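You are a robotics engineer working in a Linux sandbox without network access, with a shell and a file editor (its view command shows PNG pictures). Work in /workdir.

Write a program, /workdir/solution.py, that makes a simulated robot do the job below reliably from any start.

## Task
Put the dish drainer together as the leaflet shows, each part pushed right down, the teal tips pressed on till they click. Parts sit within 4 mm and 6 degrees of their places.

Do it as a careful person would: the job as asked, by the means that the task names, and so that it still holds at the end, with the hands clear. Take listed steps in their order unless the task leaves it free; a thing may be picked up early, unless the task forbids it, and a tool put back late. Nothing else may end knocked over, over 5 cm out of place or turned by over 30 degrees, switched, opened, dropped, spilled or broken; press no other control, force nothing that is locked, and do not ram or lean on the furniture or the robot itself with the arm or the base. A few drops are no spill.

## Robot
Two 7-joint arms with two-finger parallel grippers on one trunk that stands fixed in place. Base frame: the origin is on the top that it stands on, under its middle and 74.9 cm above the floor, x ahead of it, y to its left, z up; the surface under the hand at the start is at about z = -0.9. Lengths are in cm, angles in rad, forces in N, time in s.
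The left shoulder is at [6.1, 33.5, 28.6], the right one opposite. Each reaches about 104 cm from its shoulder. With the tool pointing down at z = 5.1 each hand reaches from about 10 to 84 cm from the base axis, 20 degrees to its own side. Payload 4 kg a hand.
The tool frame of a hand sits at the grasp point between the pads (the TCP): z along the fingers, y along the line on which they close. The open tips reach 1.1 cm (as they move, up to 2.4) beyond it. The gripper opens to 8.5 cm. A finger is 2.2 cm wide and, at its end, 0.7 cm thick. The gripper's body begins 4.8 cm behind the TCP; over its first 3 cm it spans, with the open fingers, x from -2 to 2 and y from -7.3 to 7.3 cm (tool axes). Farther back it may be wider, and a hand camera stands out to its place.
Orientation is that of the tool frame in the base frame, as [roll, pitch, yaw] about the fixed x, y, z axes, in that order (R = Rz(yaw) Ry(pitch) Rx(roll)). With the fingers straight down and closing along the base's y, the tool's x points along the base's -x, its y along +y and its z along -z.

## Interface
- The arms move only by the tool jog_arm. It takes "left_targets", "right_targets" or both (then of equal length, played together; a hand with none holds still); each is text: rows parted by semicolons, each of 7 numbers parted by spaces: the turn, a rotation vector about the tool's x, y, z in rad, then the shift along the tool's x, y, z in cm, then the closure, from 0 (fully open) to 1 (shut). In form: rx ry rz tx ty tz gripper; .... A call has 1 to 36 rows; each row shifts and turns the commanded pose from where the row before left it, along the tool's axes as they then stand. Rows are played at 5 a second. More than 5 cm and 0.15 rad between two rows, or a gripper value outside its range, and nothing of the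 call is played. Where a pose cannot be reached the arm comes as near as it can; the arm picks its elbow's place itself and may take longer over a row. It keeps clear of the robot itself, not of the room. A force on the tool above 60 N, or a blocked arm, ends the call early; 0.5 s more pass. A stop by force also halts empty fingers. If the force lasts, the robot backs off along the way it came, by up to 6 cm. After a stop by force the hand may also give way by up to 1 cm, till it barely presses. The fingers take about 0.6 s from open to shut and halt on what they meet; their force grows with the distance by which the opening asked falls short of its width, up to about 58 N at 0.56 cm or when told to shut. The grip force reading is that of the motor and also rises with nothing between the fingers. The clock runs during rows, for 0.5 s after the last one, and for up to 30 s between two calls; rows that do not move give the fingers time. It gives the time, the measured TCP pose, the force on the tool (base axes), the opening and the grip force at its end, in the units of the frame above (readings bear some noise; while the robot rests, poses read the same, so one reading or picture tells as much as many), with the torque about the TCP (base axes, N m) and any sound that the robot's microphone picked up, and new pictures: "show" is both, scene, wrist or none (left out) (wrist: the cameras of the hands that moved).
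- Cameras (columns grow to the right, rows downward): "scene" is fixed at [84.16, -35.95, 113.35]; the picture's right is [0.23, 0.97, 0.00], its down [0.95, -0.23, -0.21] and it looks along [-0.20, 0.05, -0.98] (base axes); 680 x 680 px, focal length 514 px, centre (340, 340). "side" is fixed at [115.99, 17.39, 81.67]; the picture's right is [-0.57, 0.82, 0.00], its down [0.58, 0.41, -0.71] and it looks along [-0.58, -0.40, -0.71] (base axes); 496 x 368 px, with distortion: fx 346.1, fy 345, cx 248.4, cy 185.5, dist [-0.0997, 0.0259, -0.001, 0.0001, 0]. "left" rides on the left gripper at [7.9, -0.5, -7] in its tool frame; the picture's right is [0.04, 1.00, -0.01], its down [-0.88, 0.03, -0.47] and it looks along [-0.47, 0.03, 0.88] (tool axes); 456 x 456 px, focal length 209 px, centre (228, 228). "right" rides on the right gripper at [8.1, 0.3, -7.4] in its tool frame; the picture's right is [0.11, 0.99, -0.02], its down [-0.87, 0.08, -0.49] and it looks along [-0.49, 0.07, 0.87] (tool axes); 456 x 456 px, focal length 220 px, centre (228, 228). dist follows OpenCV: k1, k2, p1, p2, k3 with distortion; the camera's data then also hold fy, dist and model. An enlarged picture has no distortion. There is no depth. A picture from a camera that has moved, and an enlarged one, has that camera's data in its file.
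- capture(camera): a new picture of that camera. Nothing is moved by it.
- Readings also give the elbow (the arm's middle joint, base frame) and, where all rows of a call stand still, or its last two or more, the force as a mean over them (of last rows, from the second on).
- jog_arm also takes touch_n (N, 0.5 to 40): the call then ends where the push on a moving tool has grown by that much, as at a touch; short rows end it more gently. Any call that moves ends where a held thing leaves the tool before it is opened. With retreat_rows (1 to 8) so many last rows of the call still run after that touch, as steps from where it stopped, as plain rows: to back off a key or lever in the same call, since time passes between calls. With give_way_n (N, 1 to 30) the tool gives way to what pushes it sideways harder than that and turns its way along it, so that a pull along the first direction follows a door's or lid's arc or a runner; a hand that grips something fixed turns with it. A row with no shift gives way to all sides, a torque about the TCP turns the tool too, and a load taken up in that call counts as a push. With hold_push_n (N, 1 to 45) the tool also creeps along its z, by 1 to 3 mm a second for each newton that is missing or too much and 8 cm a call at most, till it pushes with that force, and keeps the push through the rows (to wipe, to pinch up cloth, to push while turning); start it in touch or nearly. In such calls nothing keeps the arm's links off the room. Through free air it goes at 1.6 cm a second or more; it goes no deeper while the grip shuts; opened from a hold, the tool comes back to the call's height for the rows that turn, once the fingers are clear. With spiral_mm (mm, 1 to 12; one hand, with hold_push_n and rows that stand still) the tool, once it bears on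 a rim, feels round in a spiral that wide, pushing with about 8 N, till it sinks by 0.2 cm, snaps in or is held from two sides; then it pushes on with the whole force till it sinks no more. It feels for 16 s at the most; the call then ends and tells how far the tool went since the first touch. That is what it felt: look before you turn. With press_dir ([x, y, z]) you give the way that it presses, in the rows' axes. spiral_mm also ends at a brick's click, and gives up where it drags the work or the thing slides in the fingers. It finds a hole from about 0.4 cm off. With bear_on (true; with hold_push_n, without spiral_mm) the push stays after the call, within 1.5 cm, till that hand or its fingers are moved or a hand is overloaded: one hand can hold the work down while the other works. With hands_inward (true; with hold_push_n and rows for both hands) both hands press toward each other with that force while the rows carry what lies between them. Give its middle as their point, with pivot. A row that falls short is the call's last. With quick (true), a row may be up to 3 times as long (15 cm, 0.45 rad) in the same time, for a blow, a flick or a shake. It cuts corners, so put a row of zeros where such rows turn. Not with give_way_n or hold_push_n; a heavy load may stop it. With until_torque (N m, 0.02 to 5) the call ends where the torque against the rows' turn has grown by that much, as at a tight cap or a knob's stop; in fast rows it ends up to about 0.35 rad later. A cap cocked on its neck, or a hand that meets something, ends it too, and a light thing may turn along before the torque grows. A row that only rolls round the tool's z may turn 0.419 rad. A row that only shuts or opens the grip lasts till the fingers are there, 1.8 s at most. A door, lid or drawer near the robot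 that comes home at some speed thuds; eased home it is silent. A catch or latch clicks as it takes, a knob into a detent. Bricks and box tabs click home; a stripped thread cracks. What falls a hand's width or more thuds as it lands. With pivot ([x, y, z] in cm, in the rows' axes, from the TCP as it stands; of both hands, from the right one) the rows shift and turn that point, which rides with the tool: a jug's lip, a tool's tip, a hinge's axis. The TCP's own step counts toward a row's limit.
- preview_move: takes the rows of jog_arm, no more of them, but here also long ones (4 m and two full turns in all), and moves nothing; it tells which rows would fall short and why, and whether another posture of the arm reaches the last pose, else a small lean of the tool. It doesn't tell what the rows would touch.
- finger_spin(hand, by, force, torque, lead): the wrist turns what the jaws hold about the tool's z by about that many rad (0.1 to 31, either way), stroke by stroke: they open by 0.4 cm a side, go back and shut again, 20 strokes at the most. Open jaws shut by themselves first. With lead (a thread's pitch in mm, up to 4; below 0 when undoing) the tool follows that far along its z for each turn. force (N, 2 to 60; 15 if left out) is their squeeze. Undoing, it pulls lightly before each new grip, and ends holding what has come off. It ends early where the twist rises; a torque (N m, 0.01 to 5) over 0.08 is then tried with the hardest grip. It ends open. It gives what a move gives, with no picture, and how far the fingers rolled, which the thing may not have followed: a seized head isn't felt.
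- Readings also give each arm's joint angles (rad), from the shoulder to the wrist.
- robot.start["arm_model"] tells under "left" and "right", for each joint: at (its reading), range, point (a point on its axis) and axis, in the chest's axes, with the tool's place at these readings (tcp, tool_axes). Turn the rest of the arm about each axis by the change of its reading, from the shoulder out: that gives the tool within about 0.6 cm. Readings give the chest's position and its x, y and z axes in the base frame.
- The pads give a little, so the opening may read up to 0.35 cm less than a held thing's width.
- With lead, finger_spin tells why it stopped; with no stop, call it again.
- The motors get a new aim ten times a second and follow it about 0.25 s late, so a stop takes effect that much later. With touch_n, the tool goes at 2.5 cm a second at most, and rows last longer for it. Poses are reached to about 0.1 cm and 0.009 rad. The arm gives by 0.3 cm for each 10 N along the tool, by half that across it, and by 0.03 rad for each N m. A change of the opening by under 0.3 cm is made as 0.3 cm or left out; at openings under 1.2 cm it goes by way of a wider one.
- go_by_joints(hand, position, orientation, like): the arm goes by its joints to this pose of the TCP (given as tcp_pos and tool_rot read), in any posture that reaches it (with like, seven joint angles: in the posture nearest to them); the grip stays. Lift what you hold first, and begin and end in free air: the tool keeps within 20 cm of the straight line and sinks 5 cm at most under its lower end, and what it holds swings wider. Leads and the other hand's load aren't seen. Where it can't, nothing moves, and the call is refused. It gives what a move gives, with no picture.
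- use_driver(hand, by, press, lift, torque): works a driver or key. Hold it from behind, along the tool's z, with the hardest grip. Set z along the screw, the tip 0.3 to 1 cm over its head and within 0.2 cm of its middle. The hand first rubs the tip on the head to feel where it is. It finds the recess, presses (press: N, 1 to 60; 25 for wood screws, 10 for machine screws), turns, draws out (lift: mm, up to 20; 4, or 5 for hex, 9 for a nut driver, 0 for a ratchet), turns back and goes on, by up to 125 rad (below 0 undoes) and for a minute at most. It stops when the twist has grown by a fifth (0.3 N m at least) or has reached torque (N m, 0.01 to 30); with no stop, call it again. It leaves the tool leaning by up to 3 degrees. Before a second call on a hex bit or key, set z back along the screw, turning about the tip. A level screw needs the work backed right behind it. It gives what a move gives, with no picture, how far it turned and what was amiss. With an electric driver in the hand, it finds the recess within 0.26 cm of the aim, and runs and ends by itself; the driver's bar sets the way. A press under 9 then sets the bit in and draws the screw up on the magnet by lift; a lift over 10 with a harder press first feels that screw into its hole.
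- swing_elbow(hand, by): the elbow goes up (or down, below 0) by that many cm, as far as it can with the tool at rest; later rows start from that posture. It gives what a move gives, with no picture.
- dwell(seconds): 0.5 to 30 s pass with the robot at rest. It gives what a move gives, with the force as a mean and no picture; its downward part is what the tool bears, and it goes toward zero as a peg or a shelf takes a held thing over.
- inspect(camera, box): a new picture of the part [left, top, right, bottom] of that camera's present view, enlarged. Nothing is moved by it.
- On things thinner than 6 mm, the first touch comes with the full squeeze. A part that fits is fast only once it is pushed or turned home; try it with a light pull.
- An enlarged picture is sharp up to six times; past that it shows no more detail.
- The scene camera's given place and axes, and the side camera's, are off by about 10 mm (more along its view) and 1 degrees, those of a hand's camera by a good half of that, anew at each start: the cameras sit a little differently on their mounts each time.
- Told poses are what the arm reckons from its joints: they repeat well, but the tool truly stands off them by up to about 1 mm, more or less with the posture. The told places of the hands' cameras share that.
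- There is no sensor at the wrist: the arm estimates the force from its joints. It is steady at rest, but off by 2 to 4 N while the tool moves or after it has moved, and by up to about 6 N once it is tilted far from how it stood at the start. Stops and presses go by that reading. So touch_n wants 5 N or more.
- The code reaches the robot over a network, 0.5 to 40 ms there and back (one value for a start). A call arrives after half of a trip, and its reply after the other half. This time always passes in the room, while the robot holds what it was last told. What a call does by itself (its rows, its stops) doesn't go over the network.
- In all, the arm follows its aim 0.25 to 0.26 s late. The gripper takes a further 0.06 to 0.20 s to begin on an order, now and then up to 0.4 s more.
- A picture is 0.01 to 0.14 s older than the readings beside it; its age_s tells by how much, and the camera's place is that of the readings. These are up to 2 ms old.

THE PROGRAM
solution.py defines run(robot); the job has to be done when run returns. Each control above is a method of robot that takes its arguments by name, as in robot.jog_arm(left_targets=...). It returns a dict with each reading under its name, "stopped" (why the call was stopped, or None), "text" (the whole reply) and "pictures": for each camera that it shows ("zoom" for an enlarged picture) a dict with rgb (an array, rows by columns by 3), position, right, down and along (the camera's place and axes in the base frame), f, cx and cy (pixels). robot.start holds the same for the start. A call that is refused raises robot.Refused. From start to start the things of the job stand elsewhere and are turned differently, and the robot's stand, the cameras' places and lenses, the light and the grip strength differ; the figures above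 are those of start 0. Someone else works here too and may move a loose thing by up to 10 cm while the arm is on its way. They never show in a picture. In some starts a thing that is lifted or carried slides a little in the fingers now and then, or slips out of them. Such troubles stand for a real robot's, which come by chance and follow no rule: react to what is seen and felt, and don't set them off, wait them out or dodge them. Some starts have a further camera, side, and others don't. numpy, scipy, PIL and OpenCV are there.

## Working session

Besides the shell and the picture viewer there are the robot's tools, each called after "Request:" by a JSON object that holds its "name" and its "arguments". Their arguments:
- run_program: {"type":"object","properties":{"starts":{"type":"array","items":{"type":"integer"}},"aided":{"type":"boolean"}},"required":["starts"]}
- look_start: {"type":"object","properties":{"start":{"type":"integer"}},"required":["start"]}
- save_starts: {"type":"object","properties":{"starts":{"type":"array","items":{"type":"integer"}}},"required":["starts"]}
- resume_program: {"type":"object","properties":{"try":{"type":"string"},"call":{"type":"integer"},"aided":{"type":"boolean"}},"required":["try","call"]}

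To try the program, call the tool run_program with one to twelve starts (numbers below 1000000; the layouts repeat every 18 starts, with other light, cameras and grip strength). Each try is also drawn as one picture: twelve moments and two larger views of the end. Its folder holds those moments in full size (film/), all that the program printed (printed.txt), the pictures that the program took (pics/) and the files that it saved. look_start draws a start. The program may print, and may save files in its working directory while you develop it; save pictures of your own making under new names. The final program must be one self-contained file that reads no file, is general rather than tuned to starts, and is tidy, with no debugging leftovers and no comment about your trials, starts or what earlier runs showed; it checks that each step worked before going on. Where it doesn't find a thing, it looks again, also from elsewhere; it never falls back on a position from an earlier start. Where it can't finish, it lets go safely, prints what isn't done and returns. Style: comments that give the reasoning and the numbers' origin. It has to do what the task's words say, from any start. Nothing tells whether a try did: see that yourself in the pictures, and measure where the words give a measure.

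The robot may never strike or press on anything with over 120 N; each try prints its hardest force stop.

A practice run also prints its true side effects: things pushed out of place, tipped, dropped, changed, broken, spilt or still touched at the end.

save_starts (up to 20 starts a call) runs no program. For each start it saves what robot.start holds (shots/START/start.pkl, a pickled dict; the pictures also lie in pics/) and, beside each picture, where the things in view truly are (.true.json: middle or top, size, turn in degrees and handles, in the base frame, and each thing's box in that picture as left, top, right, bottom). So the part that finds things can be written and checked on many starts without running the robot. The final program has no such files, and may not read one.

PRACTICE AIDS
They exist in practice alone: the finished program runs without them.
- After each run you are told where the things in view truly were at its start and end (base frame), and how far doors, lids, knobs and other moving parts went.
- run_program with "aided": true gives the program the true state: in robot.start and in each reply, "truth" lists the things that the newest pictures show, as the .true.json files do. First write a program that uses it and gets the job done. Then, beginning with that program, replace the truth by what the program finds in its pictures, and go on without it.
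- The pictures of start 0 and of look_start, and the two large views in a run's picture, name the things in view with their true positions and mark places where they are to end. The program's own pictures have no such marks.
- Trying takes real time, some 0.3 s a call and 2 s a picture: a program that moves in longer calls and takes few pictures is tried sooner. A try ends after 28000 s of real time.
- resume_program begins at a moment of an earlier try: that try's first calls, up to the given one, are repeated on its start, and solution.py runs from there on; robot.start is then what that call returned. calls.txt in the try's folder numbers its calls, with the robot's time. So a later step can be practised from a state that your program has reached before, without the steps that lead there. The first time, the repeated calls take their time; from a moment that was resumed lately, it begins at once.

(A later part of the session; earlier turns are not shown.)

```bash
cd /workdir/dev; F=1 L=1 python3 strokes.py 033_start48 | cut -c1-220 | head -120
```

```text
48 12 r.31 -0:88(1,3) 2/4:73(0,0) 5/6:70(0,-2) 8/8:68(1,-4) 10/9:63(5,-5) 12/13:59(1,-6) 15/14:58(0,-9) 18/16:56(0,-9) 20/20:55(0,-12) 22/22:52(1,-8) 25/26:42(2,-13) 28/27:40(0,-15) 30/30:32(3,-16) 31/17:-74(-21,-19) e0/
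48 12 r.30 0:86(0,-1) 2/2:77(4,2) 5/6:72(5,2) 8/8:71(7,2) 10/11:67(8,1) 12/12:59(6,-3) 15/15:57(5,-3) 18/17:42(11,-3) 20/18:4(7,-7) e0/3:34(17,4) <91 35 17 C0.10>
48 12 r.29 2:80(4,7) 2/2:78(1,2) 5/4:68(1,2) 8/7:62(-1,0) 10/9:58(0,-1) 12/12:56(3,-1) 15/14:46(0,-3) 17/17:35(4,-2) 20/17:-5(7,0) e0/-1:-1(5,3) <35 9 5>
48 12 Tr 1:86(2,-1) 2/1:73(2,1) 4/4:56(0,-2) 7/7:54(-4,1) 9/10:53(0,0) 12/11:52(-3,1) 14/14:52(-2,1) 17/16:49(-6,0) 19/19:45(-1,0) 22/22:41(0,3) *24/21:-2(-1,2) e0/1:15(8,0) <-11 2 0>
48 13 l.31 -1:87(-1,0) 2/3:75(6,-4) 5/5:72(4,-1) 8/7:71(2,0) 10/9:66(4,1) 12/12:58(8,6) 15/15:56(9,8) 18/16:37(5,10) 19/18:-8(3,14) e0/-0:25(1,7) <81 14 5>
48 13 Tr 1:86(-3,-3) 2/3:74(-2,0) 5/5:69(-5,-3) 8/7:68(-5,-4) 10/10:67(-2,-6) 12/12:64(-5,-4) 15/15:61(-4,-2) 18/18:50(-3,-3) 20/20:46(0,-4) 22/21:36(0,0) 25/24:32(3,0) 27/27:30(3,-7) 30/29:25(6,-7) *32/32:-14(12,-2) e0/
```

```bash
cd /workdir; cat src/i_job.py
```

```text
# --------------------------------------------------------------------------
# The job.
# --------------------------------------------------------------------------

# Push fits take up to 36 N, but the pads slip from 18 to 30 N on, so the hardest pushes go onto a part's top.
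LIGHT_PUSH, FIRM = 12, 20   # N; enough to start a tip on its peg, and the least that other parts get
GRIPPED, TAMPED = 31, 44    # N; the most through the pads, and the most from above
HOVER = 0.7                 # the gap at which a held part is lined up with its place
ATTEMPTS = 12               # for each place; a fallen part may take three


class Job:
    """The assembly, from the first look to the last."""

    def __init__(self, robot):
        self.scene = Scene()
        self.rig = Rig(robot, self.scene)
        self.survey, self.planner = Survey(self.rig), Planner(self.rig)
        self.places = self.scene.places
        self.worker = None      # the arm that is at work while the other watches
        self.held = None        # the plan by which a part is being held
        self.doubt = None       # a spot where things are not as they were believed to be

    # ---- The course of the job

    def assemble(self):
        """Fill the places in their order, until a last look finds every part at home."""
        self.survey.begin()
        for _ in range(3):
            for place in self.places:
                self.fill(place)
            self.look_over()
            if all(place.part for place in self.places):
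                return

    def fill(self, place):
        """Keep at a place, through mishaps, until its part is at home."""
        for _ in range(ATTEMPTS):
            if place.part:
                return
            try:
                self.attempt(place)
            except Trouble as trouble:
                print(f"Trying anew, as {trouble}.")
                D("TROUBLE", trouble)
                if isinstance(trouble, OutOfReach):
                    self.worker = None      # so that both arms set out from their home postures
        if not place.part:
            raise Trouble(f"a {place.kind} could not be fitted")

    def attempt(self, place):
        """Do the next thing that brings a part nearer to its place."""
        scene, retry = self.scene, self.held
        self.recover()
        started = [part for part in scene.loose(place.kind) if place.holds(scene, part.frame, askew=0.7)]
        if started and not self.held and self.wants_tamping(started[0], place):
            place.tamped = True
            # A tip that has not clicked stands 2.5 to 4 mm high.
            return self.check(started[0], place, 0.35 if self.tamp(started[0], place) else 0.17)
        if not self.held:
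            self.take(self.choose(place, started or scene.loose(place.kind)), place)
        if self.held.detour:
            return self.put_aside() if self.held is retry else self.set_down(self.held.goal @ self.held.put)
        part, place.tried, place.tamped = self.held.part, True, False
        try:
            home = self.insert(place)
        except Trouble:
            if self.held is retry and self.holding():   # it failed twice in this grasp
                self.planner.shunned.append(retry.goal @ retry.put)
                self.put_aside()
            raise
        self.let_go()
        return self.check(part, place, 0.2 if home else -1)

    def wants_tamping(self, part, place):
        """Whether a part that stands high in its place is to be pressed down, rather than taken off again.

        A fit grips from its very mouth, and pulling at the part would lift what it stands in.
        Only the holder and the tips are broad enough to be resting loosely on a rim instead.
        """
        on_rim = (part.kind in ("holder", "tip")
                  and place.height(self.scene, part.frame) > place.depth * self.scene.scale - 0.2)
        return place.holds(self.scene, part.frame) and not (on_rim and place.tamped)

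    def holding(self):
        """Whether the fingers still have something between them; the thinnest wall is 0.28 cm."""
        return self.held is not None and self.held.arm.opening > 0.15

    def recover(self):
        """Lift the hands clear after a mishap, and find out anew where things are."""
        if self.held:
            self.held.arm.grip(0)   # a stop halts the fingers, even if nothing is left between them
        if self.held and not self.holding():
            D("  DROPPED at", self.held.arm.tool[:3, 3])
            self.doubt = (self.rig.frame_of(self.held.part) @ self.scene.middle(self.held.part.kind))[:3, 3]
            self.scene.things.remove(self.held.part)
            self.held = None
        for arm in self.rig.arms.values():
            try:
                self.lift(arm)
            except OutOfReach:
                self.survey.park(arm)
        if self.doubt is not None:
            spot, self.doubt, self.worker = self.doubt, None, None
            self.survey.recount(spot)
            D("  missing", {kind: self.survey.missing(kind) for kind in KIT if self.survey.missing(kind)})

    def look_over(self):
        """Look at the whole drainer from several sides, and reopen any place whose part is not at home."""
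        scene, self.worker = self.scene, None
        arm = self.rig.nearest(scene.base.frame[:3, 3])[0]
        points = self.points(scene.base, *(place.part for place in self.places))
        views = self.survey.views_from(arm, SEARCH_STATIONS, points, 0.06)
        self.survey.follow_base(views)
        for place in self.places[::-1]:
            part = place.part
            # A tip hides its peg's top, and so tells for both.
            covered = part.kind == "peg" and any(other.on is place and other.part for other in self.places)
            if not covered and self.seating(part, place, views) > 0.35:
                print(f"A {part.kind} is not at home.")
                D("  FINAL", part.kind)
                part.place = place.part = None
                self.doubt = part.frame[:3, 3]

    def finish(self):
        """Put down what is held, take the hands away, and tell what is left to do."""
        steps = [self.put_aside] * self.holding()
        for arm in self.rig.arms.values():
            steps += [functools.partial(self.lift, arm)] * bool(self.scene.things)
            steps += [functools.partial(self.survey.park, arm)]
        for step in steps:
            try:
                step()
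            except Trouble as trouble:
                print(f"While clearing up, {trouble}.")
        left = collections.Counter(place.kind for place in self.places if not place.part)
        print("Not fitted: " + ", ".join(f"{count} x {kind}" for kind, count in left.items()) if left
              else "The dish drainer is put together.")

    # ---- Getting about

    def points(self, *things):
        return np.concatenate([self.scene.shape(thing, self.rig.frame_of(thing)).corners() for thing in things])

    def load(self, arm):
        return self.held.part if self.held and self.held.arm is arm else None

    def lift(self, arm):
        """Go straight up till hand and load are clear, slowly at first to leave a socket."""
        rise = (self.planner.lifted(arm.aim, self.load(arm)) - arm.aim)[2, 3]
        if rise > 0.5:
            arm.move(raised(arm.aim, min(rise, 2.5)), pace=0.8)
        if rise > 2.5:
            arm.move(arm.within_reach(raised(arm.aim, rise - 2.5)), pace=2.5)

    def carry(self, arm, tool):
        """Take the load, just clear of everything, to above a tool pose."""
        self.lift(arm)
        height = arm.aim[2, 3]      # it turns with the hand upright, which keeps the joints off their ends
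        path = arm.path([upright(arm.aim, height), upright(tool, height), raised(tool, height - tool[2, 3])], pace=3)
        arm.move(*(arm.within_reach(self.planner.lifted(step, self.load(arm))) for step in path), pace=3.5, rest=1)

    def engage(self, plan, place):
        """Make a plan's arm the worker, and send the other to where it is out of the way and can watch."""
        watcher = self.rig.other(plan.arm)
        if plan.arm is not self.worker:
            self.survey.park(watcher)
            self.survey.park(plan.arm)
            self.worker = plan.arm
        if plan.detour:
            self.survey.park(watcher)
        else:
            self.post_watcher(plan, place, self.planner.lifted(self.rig.frame_of(plan.part) @ plan.pick))

    def post_watcher(self, plan, place, *by_way_of):
        """Have the other arm look at a place, clear of the worker's way there."""
        watcher = self.rig.other(plan.arm)
        home, up = place.frame(self.scene), pose((place.depth * self.scene.scale + HOVER) * UP)
        tool = self.home_tool(place) if self.held else home @ plan.put
        lookout = self.planner.lookout(watcher, plan.part, up @ home, [*by_way_of, up @ tool])
        if length((lookout - watcher.aim)[:3, 3]) > 1:
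            D("  lookout", len(by_way_of), lookout[:3, 3])
            watcher.travel(lookout, OVER_LEAFLET, opening=WIDE)

    def reach_for(self, arm, tool):
        """Bring the wide open hand to above a pose; from afar, over the leaflet."""
        arm.asked_opening = WIDE
        if arm.aim[2, 3] > OVER_LEAFLET - 3:
            arm.travel(arm.within_reach(self.planner.lifted(tool)), OVER_LEAFLET)
        else:
            self.carry(arm, tool)

    # ---- Taking a part

    def plans(self, goal, parts):
        """Ways to get on with one of the parts, ever less welcome; None for each that is not possible."""
        scene, direct = self.scene, self.planner.plan(parts, goal)
        if direct and direct.cost < AWKWARD:
            yield direct
        self.worker, spot = None, functools.cache(self.survey.free_spot)
        for rank, part in itertools.product((0, 1), parts):
            D("  RELAY", rank)
            relay = self.planner.relay(part, goal, spot(self.rig.nearest(scene.centre(part))[rank]))
            if relay:   # it is of no use if taking the part is the awkward bit
                yield direct if direct and direct.cost < relay.cost + 3 else relay
        yield direct
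        in_the_way = [other for part in parts for other in scene.loose() if other not in parts
                      and scene.shape(part).distance(scene.balls([other], 1)[:, :3]).min() < 2.5]
        for part in parts + in_the_way:
            D("  REMOVAL", part.kind)
            for remove in [self.planner.removal] + [self.planner.rough_removal] * (part.kind == "tip"):
                yield remove(part, spot(self.rig.nearest(scene.centre(part))[0]))

    def choose(self, place, parts):
        """Plan to take one of the parts to its place or, failing that, something to a free spot first."""
        for part in parts:      # one that was measured a millimetre too low would leave the fingers no room
            part.frame = raised(part.frame, np.clip(-self.scene.above_floor(part), 0, 0.3 * has_fallen(part.frame)))
        plan = next(filter(None, self.plans(place.frame(self.scene), parts)), None)
        if not plan:
            self.doubt = (parts[0] if parts else self.scene.base).frame[:3, 3]
            raise Trouble(f"no {place.kind} was found that can be taken")
        D("=== PLAN", self.places.index(place), plan.part.kind, plan.arm.side, "cost %.1f" % plan.cost, "at", plan.part.frame[:3, 3], "lean %.2f %.2f" % tuple(np.arccos(np.clip([-(plan.part.frame @ plan.pick)[2, 2], -(plan.goal @ plan.put)[2, 2]], -1, 1))), "open %.1f" % plan.opening, plan.grasp.contact)
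        return plan._replace(detour=not place.holds(self.scene, plan.goal))

    def take(self, plan, place):
        """Look at a part from above and again from close by, since it may be moved meanwhile, and grip it."""
        scene, arm, part = self.scene, plan.arm, plan.part
        self.engage(plan, place)
        self.doubt = scene.centre(part)
        self.planner.shunned.append(part.frame @ plan.pick)     # until it has worked
        self.reach_for(arm, before(part.frame @ plan.pick))
        views = self.rig.look(arm.side, self.points(part), 2)
        self.verify(part, views, views)
        if not self.survey.fresh:
            self.verify_neighbours(part, arm)
        near = before(part.frame @ plan.pick)
        arm.move(arm.within_reach(self.planner.lifted(near)), opening=plan.opening, rest=2)
        if arm.lower(near) < 0.4:
            latest = self.rig.look(arm.side, self.points(part), 2)
            self.verify(part, latest + views, latest)
        tool, self.survey.fresh = part.frame @ plan.pick, False
        if (length((arm.tool - near)[:3, 3]) > 0.5 or arm.lower(before(tool, 0)) > 0.4
                or arm.lower(tool, -tool[:3, 2]) > 0.3):
            raise Trouble(f"the hand met something on its way down to the {part.kind}")
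        if has_fallen(part.frame):      # every tenth of a millimetre counts here, so feel for the floor
            arm.lower(raised(tool, -0.35), pace=0.15)
        else:
            arm.settle(tool)
        arm.grip(0)
        D("gripped", arm.opening, "of %.2f" % plan.grasp.width, arm.reading("force"), (inverse(tool) @ arm.tool)[:3, 3])
        if abs(arm.opening - plan.grasp.width) > plan.grasp.slack:
            arm.grip(plan.opening)
            arm.move(before(tool, 0), pace=1)
            raise Trouble(f"the fingers missed the {part.kind}")
        # The fingers draw the part onto their middle; along the pads it stays where it was.
        part.frame = pose((inverse(arm.tool) @ tool)[:3, 3] * [1, 0, 1]) @ inverse(plan.pick)
        part.hand, self.held, self.doubt = arm.side, plan, None
        self.planner.shunned.pop()

    def verify(self, part, views, latest):
        """Refine a loose part's pose; one view tells little along its line of sight, so it may only move a little."""
        last = part.frame
        self.scene.fit({part: settling(part, 0.03, 0.003, 0.002, 0.01)}, views, [0.4] + FROM_NEAR)
        share, count = self.scene.match(part, latest)
        D("pre-grasp", round(share, 2), count, (part.frame - last)[:3, 3], turn_of(part.frame @ inverse(last)))
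        # A glint can take half of the edges from one view, so it only overrules a search if it shows next to none.
        gone = count >= 15 and share < (0.3 if self.survey.fresh else FOUND)
        if gone and self.survey.fresh:
            self.scene.things.remove(part)
        if gone or length(((part.frame - last) @ self.scene.middle(part.kind))[:3, 3]) > 0.7:
            raise Trouble(f"the {part.kind} is no longer where it was")

    def verify_neighbours(self, part, arm):
        """See that the parts among which the hand is to go down still stand where the plan took them to be."""
        scene = self.scene
        around = [other for other in scene.loose()
                  if other is not part and length((other.frame - part.frame)[:2, 3]) < 14]
        views = self.rig.look(arm.side, self.points(*around), 2) if around else []
        for other in around:
            last = other.frame
            share, count = scene.fit({other: settling(other, 0.03)}, views, [0.4] + FROM_NEAR[:2])[other]
            other.frame = last
            if count >= 40 and share < 0.4:
                raise Trouble(f"a {other.kind} near the {part.kind} has been moved")

    # ---- Fitting a held part

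    def insert(self, place):
        """Put the held part into its place and push. Returns whether that seemed to take it home."""
        scene, plan = self.scene, self.held
        arm, height, is_tip = plan.arm, place.depth * scene.scale + HOVER, place.kind == "tip"
        if arm is not self.worker:
            self.engage(plan, place)
        for _ in range(3):      # the base may be moved while the arm is on its way
            home = place.frame(scene)
            self.carry(arm, home @ plan.put)
            self.post_watcher(plan, place)
            self.watch_base()
            if length((place.frame(scene) - home)[:3, 3]) < 1:
                break
        self.sight(place)
        for aside in [(0, 0), (0, 0), (0.15, 0), (-0.15, 0), (0, 0.12), (0, -0.12)]:
            for _ in range(3):
                arm.move(raised(self.home_tool(place), height), pace=1.5, rest=1)
                self.sight(place)
                if length((self.home_tool(place) - arm.tool)[:2, 3]) < 0.25:
                    break
            home = pose((*aside, 0)) @ self.home_tool(place)
            arm.move(raised(home, height))
            clicks = self.rig.clicks
            short = self.press(arm, home, place, gripped=True)
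            # A tip rests on its peg until it clicks; the other parts have to be well past their mouths.
            if short < height - HOVER + (0.2 if is_tip else -0.5):
                return not is_tip or self.rig.clicks > clicks
            D("  RETRY")
            arm.move(raised(home, height), pace=0.5)
        raise Trouble(f"the {place.kind} does not go in")

    def both_views(self, points, finest=None):
        """Pictures from both hands. The worker's comes first, so that fits go by its reckoning."""
        return [view for arm in (self.worker, self.rig.other(self.worker))
                for view in self.rig.look(arm.side, points, 3, finest)]

    def watch_base(self):
        """Follow the base with both cameras; if it is not at its place, over their whole fields."""
        if not (self.survey.follow_base(self.both_views(self.points(self.scene.base)))
                or self.survey.follow_base(self.both_views(None, finest=0.13))):
            self.doubt = self.scene.base.frame[:3, 3]
            raise Trouble("the base is no longer where it was")

    def home_tool(self, place):
        """The tool pose that has the held part at home."""
        part = self.held.part
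        return place.frame(self.scene, self.rig.frame_of(part)) @ inverse(part.frame)

    def sight(self, place):
        """Measure the part in the hand and its place in the same two pictures, so that most errors cancel."""
        scene, part, host = self.scene, self.held.part, place.host(self.scene)
        points = np.r_[self.points(part), [raised(place.frame(scene), place.depth - 2)[:3, 3]]]
        views = self.both_views(points)
        contact, believed = pose(self.held.grasp.contact), part.frame

        def play(slide, swivel):    # between flat pads a part can only slide and swivel
            return np.array([slide, 0.03, slide, 0.02, swivel, 0.01]), inverse(part.frame) @ contact

        def fit_all(reaches, hunt=()):
            free = {host: leeway(0.2, 0.05, 0.02, 0.02), scene.base: leeway(0.3, 0.05, 1e-4, 0.01),
                    part: play(0.2, 0.06)}
            return scene.fit(free, views, reaches, sway=0.1, hunt=hunt)

        result = fit_all([0.4] + FROM_NEAR, [part])
        # It may have slid by more than a fit can follow. So it is tried all over the pads, and
        # another pose wins if it shows clearly more edges.
        fits = [(evidence(*result[part]) + 3 + 0.05 * result[part][1], part.frame)]
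        for x, z, swivel in itertools.product((-1, 0, 1), (-1.6, -0.8, 0, 0.8), (-0.17, 0.17)):
            part.frame = about(contact, pose((x, 0, z), (0, swivel, 0))) @ believed
            fits.append((evidence(*scene.fit({part: play(0.35, 0.12)}, views, [0.2], hunt=[part])[part]), part.frame))
        part.frame = max(fits, key=lambda fit: fit[0])[1]
        if part.frame is not fits[0][1]:
            D("  SLID", result[part], fits[0][0], max(fit[0] for fit in fits))
            result = fit_all(FROM_NEAR)
        D("  sight", len(views), self.worker.opening, *["%s %.2f/%d" % (t.kind, *result[t]) for t in result], (inverse(contact) @ part.frame @ inverse(believed) @ contact)[:3, 3].round(2), turn_of(part.frame @ inverse(believed)))
        if result[host][0] < FOUND:
            self.doubt = host.frame[:3, 3]
            raise Trouble(f"the {host.kind} is not seen where it was")
        if result[part][0] < FOUND:
            part.frame = believed
            raise Trouble(f"the {part.kind} is not seen in the hand")

    def press(self, arm, home, place, gripped):
        """Come down onto the work and push ever harder, till it is home or the pads slip.

        Returns how far the tool stays above the home pose.
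        """
        clicks, is_tip, most = self.rig.clicks, place.kind == "tip", GRIPPED if gripped else TAMPED
        # A tip is so short that it cocks easily. It is spared the jolt of a stop by touch, and gets finer steps.
        start, step = (min((arm.aim - home)[2, 3], place.depth), 2.5) if is_tip else (-1.5, 7)
        short = arm.lower(raised(home, start), pace=0.3) + start
        slipped = 0.15 if is_tip and gripped else min(short, 0) - 0.5
        D("  touch %.2f" % short, (arm.tool - home)[:3, 3], arm.reading("force"))
        for _ in range(40):
            # While the work yields, the force asked must not run ahead of the one that is felt.
            arm.bear(min(np.clip(arm.reading("force")[2] + 1, 0, arm.push) + step, most))
            last, short = short, (arm.tool - home)[2, 3]
            D("  push %.0f" % arm.push, (arm.tool - home)[:3, 3], arm.reading("force"), arm.opening, turn_of(arm.tool @ inverse(home)))
            if is_tip:
                over = self.rig.clicks > clicks or arm.push > LIGHT_PUSH and short > place.depth + 0.2
            else:
                over = gripped and arm.push > FIRM and short < 0.3
            if over or not arm.push or short < slipped or arm.push == most and short > last - 0.1:
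                break
        arm.ease()
        D("  ease %.1f" % arm.push, (arm.tool - home)[:3, 3], arm.reading("force"))
        if self.held and not self.holding():
            raise Trouble(f"the {place.kind} has left the fingers")
        return short

    def let_go(self):
        """Open the fingers a little and draw them back along themselves."""
        arm, part = self.held.arm, self.held.part
        part.frame, part.hand = self.rig.frame_of(part), None
        arm.grip(max(self.held.grasp.width, arm.opening) + LET_GO)
        self.held, self.doubt = None, part.frame[:3, 3]     # until it has been seen there
        arm.move(before(arm.aim, 0), before(arm.aim, 1.3), pace=1.1)
        arm.move(arm.within_reach(raised(self.planner.lifted(arm.aim), 2.5)), pace=3)
        arm.grip(WIDE)

    def tamp(self, part, place):
        """Press a part that is not fully home on its top with the finger tips. Returns as insert does."""
        scene = self.scene
        opening = 4.6 * scene.scale if part.kind == "holder" else 0     # one finger on each long wall
        top = pointing_down((0, 0, HEIGHT[part.kind] * scene.scale + finger_reach(opening) + 0.3), np.pi / 2)
        plan = self.planner.plan([part], place.frame(scene), ways=[Grasp(0, top, UP, opening)])
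        D("=== TAMP", self.places.index(place), part.kind, plan and plan.arm.side)
        if not plan:
            raise Trouble(f"the top of the {part.kind} cannot be reached")
        self.engage(plan, place)
        self.reach_for(plan.arm, plan.goal @ plan.put)
        self.post_watcher(plan, place)
        self.check(part, place, -1)
        arm, clicks, home = plan.arm, self.rig.clicks, raised(place.frame(scene) @ plan.put, -0.3)
        if part.kind in ("divider", *ROUND_KINDS) and tilt_of(part.frame) * HEIGHT[part.kind] > 0.2:
            self.straighten(arm, part, place)
        if self.rig.clicks == clicks:
            arm.move(self.planner.lifted(home), opening=opening, rest=4)
            self.press(arm, home, place, gripped=False)
        arm.move(raised(self.planner.lifted(arm.aim), 2.5), pace=2)
        arm.grip(WIDE)
        return place.kind != "tip" or self.rig.clicks > clicks

    def straighten(self, arm, part, place):
        """Pinch a part that stands askew from the side toward which it leans, and push it down so held."""
        scene, goal = self.scene, place.frame(self.scene)
        (*_, level), _, width, _ = pinches(part.kind)[0][0]
        leaning = part.frame[:2, 2] if part.kind in ROUND_KINDS else goal[:2, 1]
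        outward = arm.bearing(goal[:3, 3])
        home = pointing_down(goal[:3, 3] + (level * scene.scale + finger_reach(width) - DEPTHS[part.kind][0]) * UP,
                             outward + wrap(2 * (np.arctan2(*leaning[::-1]) - outward) + np.pi) / 2)
        D("=== STRAIGHTEN", tilt_of(part.frame))
        arm.move(self.planner.lifted(home), opening=4, rest=4)
        if arm.lower(raised(home, place.height(scene, part.frame))) < 0.3:
            arm.grip(0)
            self.press(arm, home, place, gripped=True)
            arm.grip(4)
        arm.move(self.planner.lifted(home), pace=1.1)

    def seating(self, part, place, views):
        """How high a part stands in its place, 1 cm off its axis; infinitely, if it is not seen there."""
        scene = self.scene
        share = self.survey.fit_seated(part, place, views)[0]
        D("  CHECK %.2f" % share, 0, (inverse(place.frame(scene, part.frame)) @ part.frame @ scene.middle(part.kind) - scene.middle(part.kind))[:3, 3], "tilt %.3f" % tilt_of(part.frame), part.kind, "base", scene.base.frame[:3, 3])
        # Half of the divider's edges are lost against the holder's dark inside.
        seen = share > FOUND * (0.5 if part.kind == "divider" else 1) and place.holds(scene, part.frame)
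        return place.height(scene, part.frame) + tilt_of(part.frame) if seen else np.inf

    def check(self, part, place, allowed):
        """See that a part stands in its place, and count it as fitted if it is no higher than allowed."""
        scene = self.scene
        high = np.clip(place.height(scene, part.frame), 0, place.depth)
        self.watch_base()
        part.frame = raised(place.frame(scene, part.frame), high)
        high = self.seating(part, place, self.both_views(self.points(part)))
        if high == np.inf:
            self.doubt = part.frame[:3, 3]
            raise Trouble(f"the {part.kind} does not stand in its place")
        self.doubt = None
        if high < allowed:
            part.frame, part.place, place.part = place.frame(scene, part.frame), place, part

    # ---- Putting a part down

    def set_down(self, tool):
        """Lower the held part onto the table, where the tool has about this pose, and let go."""
        arm = self.held.arm
        self.carry(arm, tool)
        short = arm.lower(raised(tool, 1))
        if short < 0.3:
            short = arm.lower(raised(tool, -1.5), pace=0.15) - 1.5
        D("  set down", short)
        arm.move(raised(arm.aim, 0.2), pace=0.2)    # takes the touch's push off
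        self.let_go()

    def put_aside(self):
        """Put the held part on a free spot just as it is held, to take it afresh or to give up."""
        plan, self.worker = self.held, None
        self.lift(plan.arm)
        spot = self.survey.free_spot(plan.arm)
        turn = pointing_down(spot, plan.arm.bearing(spot)) @ plan.part.frame
        self.set_down(plan.arm.within_reach(self.planner.resting(plan.part, spot, turn) @ inverse(plan.part.frame)))


def run(robot):
    """Do the job; however it ends, leave the hands empty and clear, and tell what is not done."""
    job = Job(robot)
    try:
        job.assemble()
    except Trouble as trouble:
        print(f"Giving up, as {trouble}.")
    finally:
        job.finish()
```

```bash
cd /workdir; grep -n -E "PLAN|TAMP|TROUBLE|CHECK|DROPPED|STRAIGHT|missing|RELAY|REMOVAL" runs/033_start48/dev.txt | cut -c1-190 | tail -70
```

```text
412:1399.5 #941   RELAY 0
413:1399.5 #941   RELAY 1
415:1423.6 #944   RELAY 1
416:1423.6 #944   REMOVAL tip
417:1423.6 #944   REMOVAL tip
418:1423.6 #944 TROUBLE no tip was found that can be taken
420:1471.3 #970   missing {}
421:1471.3 #970   RELAY 0
423:1480.8 #972   RELAY 0
424:1480.8 #972   RELAY 1
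426:1505.5 #975   RELAY 1
427:1505.5 #975   REMOVAL tip
428:1505.5 #975   REMOVAL tip
429:1505.5 #975 TROUBLE no tip was found that can be taken
431:1554.0 #1001   missing {}
432:1554.0 #1001   RELAY 0
434:1563.6 #1003   RELAY 0
435:1563.6 #1003   RELAY 1
437:1587.7 #1006   RELAY 1
438:1587.7 #1006   REMOVAL tip
439:1587.7 #1006   REMOVAL tip
440:1587.7 #1006 TROUBLE no tip was found that can be taken
442:1635.4 #1032   missing {}
443:1635.4 #1032   RELAY 0
445:1645.1 #1034   RELAY 0
446:1645.1 #1034   RELAY 1
448:1668.9 #1037   RELAY 1
449:1668.9 #1037   REMOVAL tip
450:1668.9 #1037   REMOVAL tip
451:1668.9 #1037 TROUBLE no tip was found that can be taken
453:1716.6 #1063   missing {}
454:1716.6 #1063   RELAY 0
456:1726.0 #1065   RELAY 0
457:1726.0 #1065   RELAY 1
459:1750.0 #1068   RELAY 1
460:1750.0 #1068   REMOVAL tip
461:1750.0 #1068   REMOVAL tip
462:1750.0 #1068 TROUBLE no tip was found that can be taken
464:1797.9 #1094   missing {}
465:1797.9 #1094   RELAY 0
467:1807.3 #1096   RELAY 0
468:1807.3 #1096   RELAY 1
470:1830.9 #1099   RELAY 1
471:1830.9 #1099   REMOVAL tip
472:1830.9 #1099   REMOVAL tip
473:1830.9 #1099 TROUBLE no tip was found that can be taken
475:1878.7 #1125   missing {}
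476:1878.7 #1125   RELAY 0
478:1888.2 #1127   RELAY 0
479:1888.2 #1127   RELAY 1
481:1911.9 #1130   RELAY 1
482:1911.9 #1130   REMOVAL tip
483:1911.9 #1130   REMOVAL tip
484:1911.9 #1130 TROUBLE no tip was found that can be taken
486:1959.8 #1156   missing {}
487:1959.8 #1156   RELAY 0
489:1969.3 #1158   RELAY 0
490:1969.3 #1158   RELAY 1
492:1993.1 #1161   RELAY 1
493:1993.1 #1161   REMOVAL tip
494:1993.1 #1161   REMOVAL tip
495:1993.1 #1161 TROUBLE no tip was found that can be taken
497:2040.9 #1187   missing {}
498:2040.9 #1187   RELAY 0
500:2050.6 #1189   RELAY 0
501:2050.6 #1189   RELAY 1
503:2074.5 #1192   RELAY 1
504:2074.5 #1192   REMOVAL tip
505:2074.5 #1192   REMOVAL tip
506:2074.5 #1192 TROUBLE no tip was found that can be taken
```

```bash
cd /workdir; cat dev/strokes.py; cat src/f_robot.py
```

```text
# strokes on tips: model force/read force:height(0.1mm)(lateral)
import sys,glob,re,math,os
for d in sorted(sum((glob.glob('/workdir/runs/'+a) for a in sys.argv[1:]),[])):
    cur=None;out=[]
    for l in open(d+'/dev.txt'):
        w=l.split()
        if '=== PLAN' in l or '=== TAMP' in l:
            cur=None
            if re.search(os.environ.get('K','tip'),l): m=re.search(r'lean \S+ (\S+)',l); cur=[d.split('start')[1],w[4],('T' if 'TAMP' in l else '')+('l' if ' left' in l else 'r')+(m[1][1:] if m else '')]; out.append(cur); pushed=0
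        elif cur is not None:
            m=re.search(r' (push|ease|touch) (\S+) \[([^\]]*)\] \[([^\]]*)\]',l)
            if m:
                v=[float(x) for x in m[3].split()]; f=eval(m[4]); pushed=1
                if m[1]=='touch': v0=v
                cur.append(('e' if m[1]=='ease' else '')+('%.0f/'%float(m[2]) if m[1]!='touch' and os.environ.get('F') else '')+'%.0f:%d'%(f[2] if os.environ.get('F') else float(m[2]),v[2]*100)+('(%d,%d)'%(v[0]*100,v[1]*100) if os.environ.get('L') else ''))
            if "'snap'" in l or 'click' in l: cur.append('*')
            if 'TROUBLE' in l and pushed: cur.append('!')
            m=re.search(r'CHECK (\S+) \d+ \[([^\]]*)\] tilt (\S+) ',l)
            if m and pushed:
                v=[float(x) for x in m[2].split()]; pushed=0
                cur.append('<%d %d %d%s>'%(v[2]*100,math.hypot(*v[:2])*100,float(m[3])*100,' C'+m[1] if float(m[1])<.85 else ''))
    for c in out:
        if len(c)>3: print(' '.join(c).replace('* ','*'))


# --------------------------------------------------------------------------
# The robot: arms, paths and cameras.
# --------------------------------------------------------------------------

WIDE = 8.5              # the gripper's full opening
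UPPER_ARM, FOREARM, WRIST_TO_TCP = 42.1, 31.4, 30.95    # from the arm model
ARM_FOLD, ARM_REACH = 27.0, 71.0    # shoulder to wrist, 2.5 cm short of what the elbow allows
JOINT_STIFFNESS = np.array([970.0] * 4 + [420.0] * 3)   # N m / rad, from how the tool gives under a push
AXIAL_GIVE = 0.03       # cm / N along the tool, as stated for the robot
TOUCH = 9.0             # N; the force reading is off by up to 4 N either way in motion
ROW_SHIFT, ROW_TURN, ROWS_A_CALL = 4.5, 0.14, 36    # a little under jog_arm's limits


class Trouble(Exception):
    """A step did not go as planned."""


class OutOfReach(Trouble):
    """An arm fell short of a pose in its present posture."""


def pointing_down(place, yaw, lean=0.0, roll=0.0):
    """A tool pose with the camera toward yaw; lean swings the finger tips to the camera's side."""
    return pose(place, (0, 0, yaw)) @ turned(x=np.pi) @ turned(y=lean) @ turned(x=roll)


def upright(tool, height):
    return pointing_down((*tool[:2, 3], height), yaw_of(tool))


class Arm:
    """One arm: what it can reach, and its moves, given as poses in the base frame."""

    def __init__(self, rig, side, model, chest):
        self.rig, self.side = rig, side
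        self.zero, self.limits = np.array(model["at"]), np.array(model["range"])
        self.points = apply(chest, model["point"])
        self.axes = unit(np.array(model["axis"]) @ chest[:3, :3].T)
        self.zero_tool = chest @ pose(model["tcp"], Rotation.from_matrix(np.array(model["tool_axes"]).T).as_matrix())
        self.shoulder = np.append(self.points[0, :2], self.points[1, 2])
        self.asked_opening, self.push = min(self.opening, WIDE), 0.0
        # Rows add to the commanded pose, which is not told. It is kept here as the running
        # mean of the readings, each of which scatters round it by some 0.4 mm.
        self.aim, self.readings_in_aim = self.tool, 1

    def reading(self, name):
        return self.rig.state[f"{self.side}_{name}"]

    @property
    def tool(self):
        return pose(self.reading("tcp_pos"), Rotation.from_euler("xyz", self.reading("tool_rot")).as_matrix())

    @property
    def joints(self):
        return np.array(self.reading("joint angles"))

    @property
    def opening(self):
        return self.reading("gripper_width")

    # ---- Kinematics

    def chain(self, joints):
        """The tool's pose and each joint's point and axis at these angles."""
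        frame, points, axes = np.eye(4), [], []
        for point, axis, change in zip(self.points, self.axes, joints - self.zero):
            points.append(apply(frame, point))
            axes.append(frame[:3, :3] @ axis)
            turn = cv2.Rodrigues(axis * change)[0]
            frame = frame @ pose(point - turn @ point, turn)
        return frame @ self.zero_tool, np.array(points), np.array(axes)

    def slope(self, joints):
        """The tool's pose, and how it shifts (m) and turns for each radian of each joint."""
        tool, points, axes = self.chain(joints)
        return tool, np.r_[np.cross(axes, tool[:3, 3] - points).T / 100, axes.T]

    def bearing(self, place):
        return np.arctan2(*(np.asarray(place)[1::-1] - self.shoulder[1::-1]))

    def twist(self, tool):
        """The camera's yaw off straight outward; the last joint is about mid-range at 0."""
        return wrap(yaw_of(tool) - self.bearing(tool[:3, 3]))

    def stretch(self, tool):
        return length(apply(tool, [0, 0, -WRIST_TO_TCP]) - self.shoulder)

    def reaches(self, tool):
        """Whether no joint is near its end, and the upper arm rises enough to pass over a leaflet."""
        if abs(self.twist(tool)) > 2.6 or length((self.within_reach(tool) - tool)[:3, 3]) > 0.15:
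            return False
        joints = self.upright_posture(tool)
        return joints[1] < 1.2 and (abs(joints[4:]) < self.limits[4:, 1] - 0.15).all()

    def within_reach(self, tool):
        """The pose, shifted level toward or away from the shoulder if the arm needs that."""
        *level, height = apply(tool, [0, 0, -WRIST_TO_TCP]) - self.shoulder
        nearest, farthest = np.sqrt(np.maximum(np.square([ARM_FOLD, ARM_REACH]) - height ** 2, 24 ** 2))
        level, outward = np.array(level), unit(tool[:2, 3] - self.shoulder[:2])
        shift = outward * max(nearest - level @ outward, 0) - unit(level) * max(length(level) - farthest, 0)
        return pose((*shift, 0)) @ tool

    def upright_posture(self, tool):
        """The joint angles for a pose, with the elbow straight up and the forearm least rolled."""
        wrist = apply(tool, [0, 0, -WRIST_TO_TCP])
        span, bearing, links = self.stretch(tool), self.bearing(wrist), np.array([UPPER_ARM, FOREARM])
        corners = np.arccos(np.clip((links ** 2 + span ** 2 - links[::-1] ** 2) / (2 * links * span), -1, 1))
        upper, fore = np.arccos((wrist - self.shoulder)[2] / span) + corners * [-1, 1]      # from the vertical
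        hand = turned(y=-fore) @ turned(z=-bearing) @ tool
        roll = wrap(2 * np.arctan2(hand[1, 2], hand[0, 2])) / 2
        hand, sense = turned(z=-roll) @ hand, np.sign(self.axes[0, 2])     # the arms are mirror images
        return np.array([sense * bearing, upper, 0, fore - upper, -sense * roll,
                         np.arctan2(hand[0, 2], hand[2, 2]), sense * np.arctan2(hand[1, 0], -hand[1, 1])])

    def sag(self, joints):
        """How much higher the elbow could stand with the hand where it is."""
        shoulder, elbow, wrist = self.chain(joints)[1][[1, 3, 5]]
        line = unit(wrist - shoulder)
        spoke = elbow - shoulder - (elbow - shoulder) @ line * line
        return length(spoke) * length(line[:2]) - spoke[2]

    def postures(self, path, joints=None):
        """The joint angles along a path; like the controller, by the least joint motion."""
        joints, out = self.joints if joints is None else joints, []
        for goal in path:
            for _ in range(3):
                tool, slope = self.slope(joints)
                miss = np.r_[(goal[:3, 3] - tool[:3, 3]) / 100, turn_of(goal @ inverse(tool))]
                joints = joints + slope.T @ np.linalg.solve(slope @ slope.T + 1e-5 * np.eye(6), miss)
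            out.append(joints)
        return np.array(out)

    def skeleton(self, joints):
        """Points along the arm, from the shoulder to the finger tips and out to the camera."""
        tool, points, _ = self.chain(joints)
        corners = [points[1], points[3], points[5], tool[:3, 3], apply(tool, [7, 0, -10])]
        return np.concatenate([np.linspace(a, b, 7) for a, b in zip(corners, corners[1:])])

    def path(self, goals, start=None, pace=ROW_SHIFT):
        """Poses one row apart through the goals. Yaw turns the way round that the last joint allows."""
        poses, here = [], self.aim if start is None else start
        for goal in goals:
            spin = (self.twist(goal) + self.bearing(goal[:3, 3])) - (self.twist(here) + self.bearing(here[:3, 3]))
            if abs(wrap(spin)) < 0.2:
                spin = wrap(spin)
            rest = turn_of(inverse(here) @ turned(z=-spin) @ goal)
            shift = goal[:3, 3] - here[:3, 3]
            count = int(np.ceil(max(length(shift) / pace, (abs(spin) + length(rest)) / ROW_TURN, 1e-6)))
            poses += [pose(here[:3, 3] + share * shift, (turned(z=share * spin) @ here @ turned(*share * rest))[:3, :3])
                      for share in np.arange(1, count + 1) / count]
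            here = goal
        return poses

    # ---- Motion

    def play(self, poses, **options):
        """Command the poses, one a row. Returns why that was stopped, or None."""
        steps = [inverse(a) @ b for a, b in zip([self.aim] + poses, poses)]
        rows = [" ".join(f"{v:.5f}" for v in (*turn_of(step), *step[:3, 3], 1 - self.asked_opening / WIDE))
                for step in steps]
        self.aim = poses[-1]
        for first in range(0, len(rows), ROWS_A_CALL):
            targets = {f"{self.side}_targets": "; ".join(rows[first:first + ROWS_A_CALL])}
            stopped = self.rig.call("jog_arm", **targets, **options)["stopped"]
            if stopped:
                self.aim, self.readings_in_aim = self.tool, 0
                return stopped
        return None

    def move(self, *goals, opening=None, pace=ROW_SHIFT, rest=0):
        """Go through free air by the goals, then rest for some rows."""
        if opening is not None:
            self.asked_opening = float(np.clip(opening, 0, WIDE))
        poses = self.path(goals or [self.aim], pace=pace)
        poses += poses[-1:] * rest
        while poses:
            # Left to itself the elbow drifts sideways and down on long turns, so these are broken to raise it.
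            sags = map(self.sag, self.postures(poses))
            count = next((i for i, sag in enumerate(sags) if i > 5 and sag > 7), len(poses))
            stopped, poses = self.play(poses[:count]), poses[count:]
            miss = inverse(self.aim) @ self.tool
            self.readings_in_aim = 1 if length(miss[:3, 3]) > 0.25 else min(self.readings_in_aim + 1, 6)
            self.aim = self.aim @ pose(miss[:3, 3] / self.readings_in_aim, turn_of(miss) / self.readings_in_aim)
            if stopped:
                raise Trouble(f"the {self.side} arm {stopped}")
            if length(miss[:3, 3]) > 1.5 or length(turn_of(miss)) > 0.06:
                self.aim, self.readings_in_aim = self.tool, 1
                raise OutOfReach(f"the {self.side} arm did not reach its goal")
            if count > 5 and self.sag(self.joints) > 4:
                D("  SWING", self.side, "%.1f" % self.sag(self.joints), self.joints)
                self.rig.call("swing_elbow", hand=self.side, by=self.sag(self.joints))
                D("  swung", "%.1f" % self.sag(self.joints), self.joints, (self.tool - self.aim)[:3, 3])

    def settle(self, goal):
        """After a stop the commanded pose is unknown: read it off, then go to the goal from there."""
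        for _ in range(0 if self.readings_in_aim else 2):
            self.move(goal)

    def lower(self, goal, way=UP, pace=0.5):
        """Come down a line to a goal or to a touch. Returns by how much the tool stays short.

        Friction in the joints can pass for a touch, so only a second stop at the same spot counts.
        """
        short = np.inf
        while stopped := self.play(self.path([goal], pace=pace), touch_n=TOUCH):
            if "blocked" in stopped:
                raise Trouble(f"the {self.side} arm {stopped}")
            last, short = short, (self.tool - goal)[:3, 3] @ way
            self.aim = pose(short * way) @ goal     # a stop leaves the commanded pose on its line
            if short > last - 0.15 or short < 0.1:
                return min(short, last)
        return (self.tool - goal)[:3, 3] @ way

    def bear(self, force):
        """Push straight down with a force for about a second.

        The joints give like springs, so a plain push would also shove the work sideways by a
        third of the force. The aim is shifted and turned by just what they will give.
        """
        tool, slope = self.slope(self.joints)
        shift, turn = (slope @ (slope[2] / JOINT_STIFFNESS)).reshape(2, 3)
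        shift = (100 * shift + AXIAL_GIVE * tool[2, 2] * tool[:3, 2]) * [1, 1, 0]
        # The push closes about half of its gap in each row, and the rows keep step with it.
        changes = (self.push - force) * np.array([0.4, 0.7, 0.9, 1, 1])
        poses = [pose(self.aim[:3, 3] + by * shift, (turned(*by * turn) @ self.aim)[:3, :3]) for by in changes]
        stopped = self.play(poses, hold_push_n=max(force, 1), press_dir=(-self.aim[2, :3]).tolist())
        self.push = 0 if stopped else force
        self.aim, self.readings_in_aim = raised(self.aim, self.tool[2, 3] - self.aim[2, 3]), 0

    def ease(self):
        """Take all push off, so that nothing springs away when it is let go."""
        for _ in range(2):
            if self.push or self.reading("force")[2] > 2.5:
                self.bear(0)
        self.move(raised(self.aim, 0.1))    # the last newton, which the controller has to keep

    def travel(self, goal, height, **settings):
        """Go up to a height if below it, across with the hand upright, and down to the goal."""
        over = [self.within_reach(upright(end, height)) for end in (self.aim, goal) if end[2, 3] < height - 0.5]
        try:
            self.move(*over, goal, rest=1, **settings)
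        except OutOfReach:      # a joint has wound up; going by the joints may sink by 5 cm
            if self.aim[2, 3] < height - 0.5:
                self.unwind(self.within_reach(upright(self.aim, height + 5)))
            self.unwind(self.within_reach(upright(goal, max(height + 5, goal[2, 3]))))
            self.move(goal, rest=1)

    def grip(self, opening):
        self.asked_opening = float(np.clip(opening, 0, WIDE))
        self.play([self.aim] * 2)

    def unwind(self, tool):
        """Go to a pose by the joints, ending with the elbow up and the wrist untwisted."""
        reply = self.rig.call("go_by_joints", hand=self.side, position=tool[:3, 3].tolist(),
                              orientation=Rotation.from_matrix(tool[:3, :3]).as_euler("xyz").tolist(),
                              like=self.upright_posture(tool).tolist())
        self.aim, self.readings_in_aim = self.tool, 1
        if reply["stopped"]:
            raise Trouble(f"the {self.side} arm stopped: {reply['stopped']}")

    # ---- Looking

    def looking_at(self, target, eye, yaw):
        """The tool pose that puts the camera at eye and has the target clear of the fingers."""
        bracket = self.rig.scene.brackets[self.side]
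        way = apply(turned(z=-yaw), unit(np.asarray(target) - eye))
        # The camera itself looks 0.5 rad toward the fingers; the free part of its picture is
        # centred 0.2 rad short of that. Sideways its wide angle covers half of the slant.
        lean = np.clip(np.arctan2(way[0], -way[2]) + 0.3, -0.55, 0.75)
        tool = pointing_down((0, 0, 0), yaw, lean, 0.5 * np.arcsin(way[1]))
        return pose(eye - apply(tool, bracket[:3, 3])) @ tool


class Rig:
    """The robot with its latest readings."""

    def __init__(self, robot, scene):
        self.robot, self.scene, self.state = robot, scene, dict(robot.start)
        chest = pose(self.state["chest position"])
        self.arms = {side: Arm(self, side, robot.start["arm_model"][side], chest) for side in ("left", "right")}
        self.lenses = {side: View(robot.start["pictures"][side], side, scene.mounts, None, None) for side in self.arms}
        self.last_views = {}
        self.clicks = 0     # how many the microphone has picked up
        for side, arm in self.arms.items():
            scene.brackets[side] = inverse(arm.tool) @ self.lenses[side].told

    def other(self, arm):
        return self.arms["left" if arm.side == "right" else "right"]

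    def nearest(self, point):
        """Both arms, the one nearer to a point first."""
        return sorted(self.arms.values(), key=lambda arm: length(point - arm.shoulder))

    def frame_of(self, thing):
        return self.arms[thing.hand].tool @ thing.frame if thing.hand else thing.frame

    def call(self, name, **arguments):
        """Use one of the robot's controls, and note what it reports."""
        try:
            reply = getattr(self.robot, name)(**arguments)
        except self.robot.Refused as refusal:
            raise Trouble(f"{name} was refused: {refusal}") from refusal
        self.state.update(reply)
        self.clicks += any(sound in str(reply.get("heard")) for sound in ("snap", "click"))
        return reply

    def shape(self):
        """Both arms as they stand, a millimetre stouter, to tell what they hide."""
        shapes = []
        for side, arm in self.arms.items():
            _, points, _ = arm.chain(arm.joints)
            shapes += [self.scene.hand(side, arm.opening).at(arm.tool),
                       Shape.of([rod(points[a], points[b], 6, ROUGH) for a, b in ((1, 3), (3, 5))])]
        whole = Shape.joined(shapes)
        whole.half = whole.half + 0.1
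        return whole

    def lens(self, camera):
        """The camera's whole field as it now stands."""
        self.lenses[camera].told = self.arms[camera].tool @ self.scene.brackets[camera]
        return self.lenses[camera]

    def sees(self, camera, point):
        """Whether a point is well within a camera's field, with no part of the robot close before it."""
        lens = self.lens(camera)
        ring = point + 6 * np.array([[0, 0, 0], [1, 0, 0], [-1, 0, 0], [0, 1, 0], [0, -1, 0], [0, 0, 2]])
        own_hand = self.scene.hand(camera, self.arms[camera].opening).at(self.arms[camera].tool)
        hidden = own_hand.cast(lens.eye, unit(ring - lens.eye))[0] >= 0
        return bool(lens.holds(lens.project(ring), 10).all() and not hidden.any())

    def look(self, camera, points=None, margin=1.0, finest=None):
        """Enlarged views that hold the points (or the whole field).

        With finest, the part is split into tiles till a pixel spans no more than that many cm.
        """
        lens = self.lens(camera)
        size = np.array(lens.rgb.shape[1::-1], float)
        low, high, depth = np.zeros(2), size, 50.0
        if points is not None:
            depths = apply(inverse(lens.frame), points)[:, 2]
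            if depths.min() < 1:
                return []
            pixels, depth = lens.project(points), np.median(depths)
            low = np.maximum(pixels.min(0) - margin * lens.f / depth, 0)
            high = np.minimum(pixels.max(0) + margin * lens.f / depth, size)
            if (high - low).min() < 4:
                return []
        side = min((high - low).max(), size.min())
        if finest:
            side /= np.ceil(side * depth / lens.f / size.min() / finest)
        counts = np.ceil((high - low) / side - 0.01).astype(int)
        side = np.clip(side * 1.04, size.max() / 6, size.min())     # sharp up to six times
        views, tools, robot = [], {name: arm.tool for name, arm in self.arms.items()}, self.shape()
        for tile in np.ndindex(*counts):
            corner = np.clip(low + (high - low) * (np.array(tile) + 0.5) / counts - side / 2, 0, size - side)
            reply = self.call("inspect", camera=camera, box=[int(v) for v in (*corner, *corner + side)])
            views.append(View(reply["pictures"]["zoom"], camera, self.scene.mounts, tools, robot))
        last = self.last_views.get(camera)
        for view in views:
            view.station = camera, self.state["t"]
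            if last and abs(view.told - last.told).max() < 0.05:    # the arm has not moved, nor has its error
                view.shift = last.shift
            self.last_views[camera] = view
        return views
```

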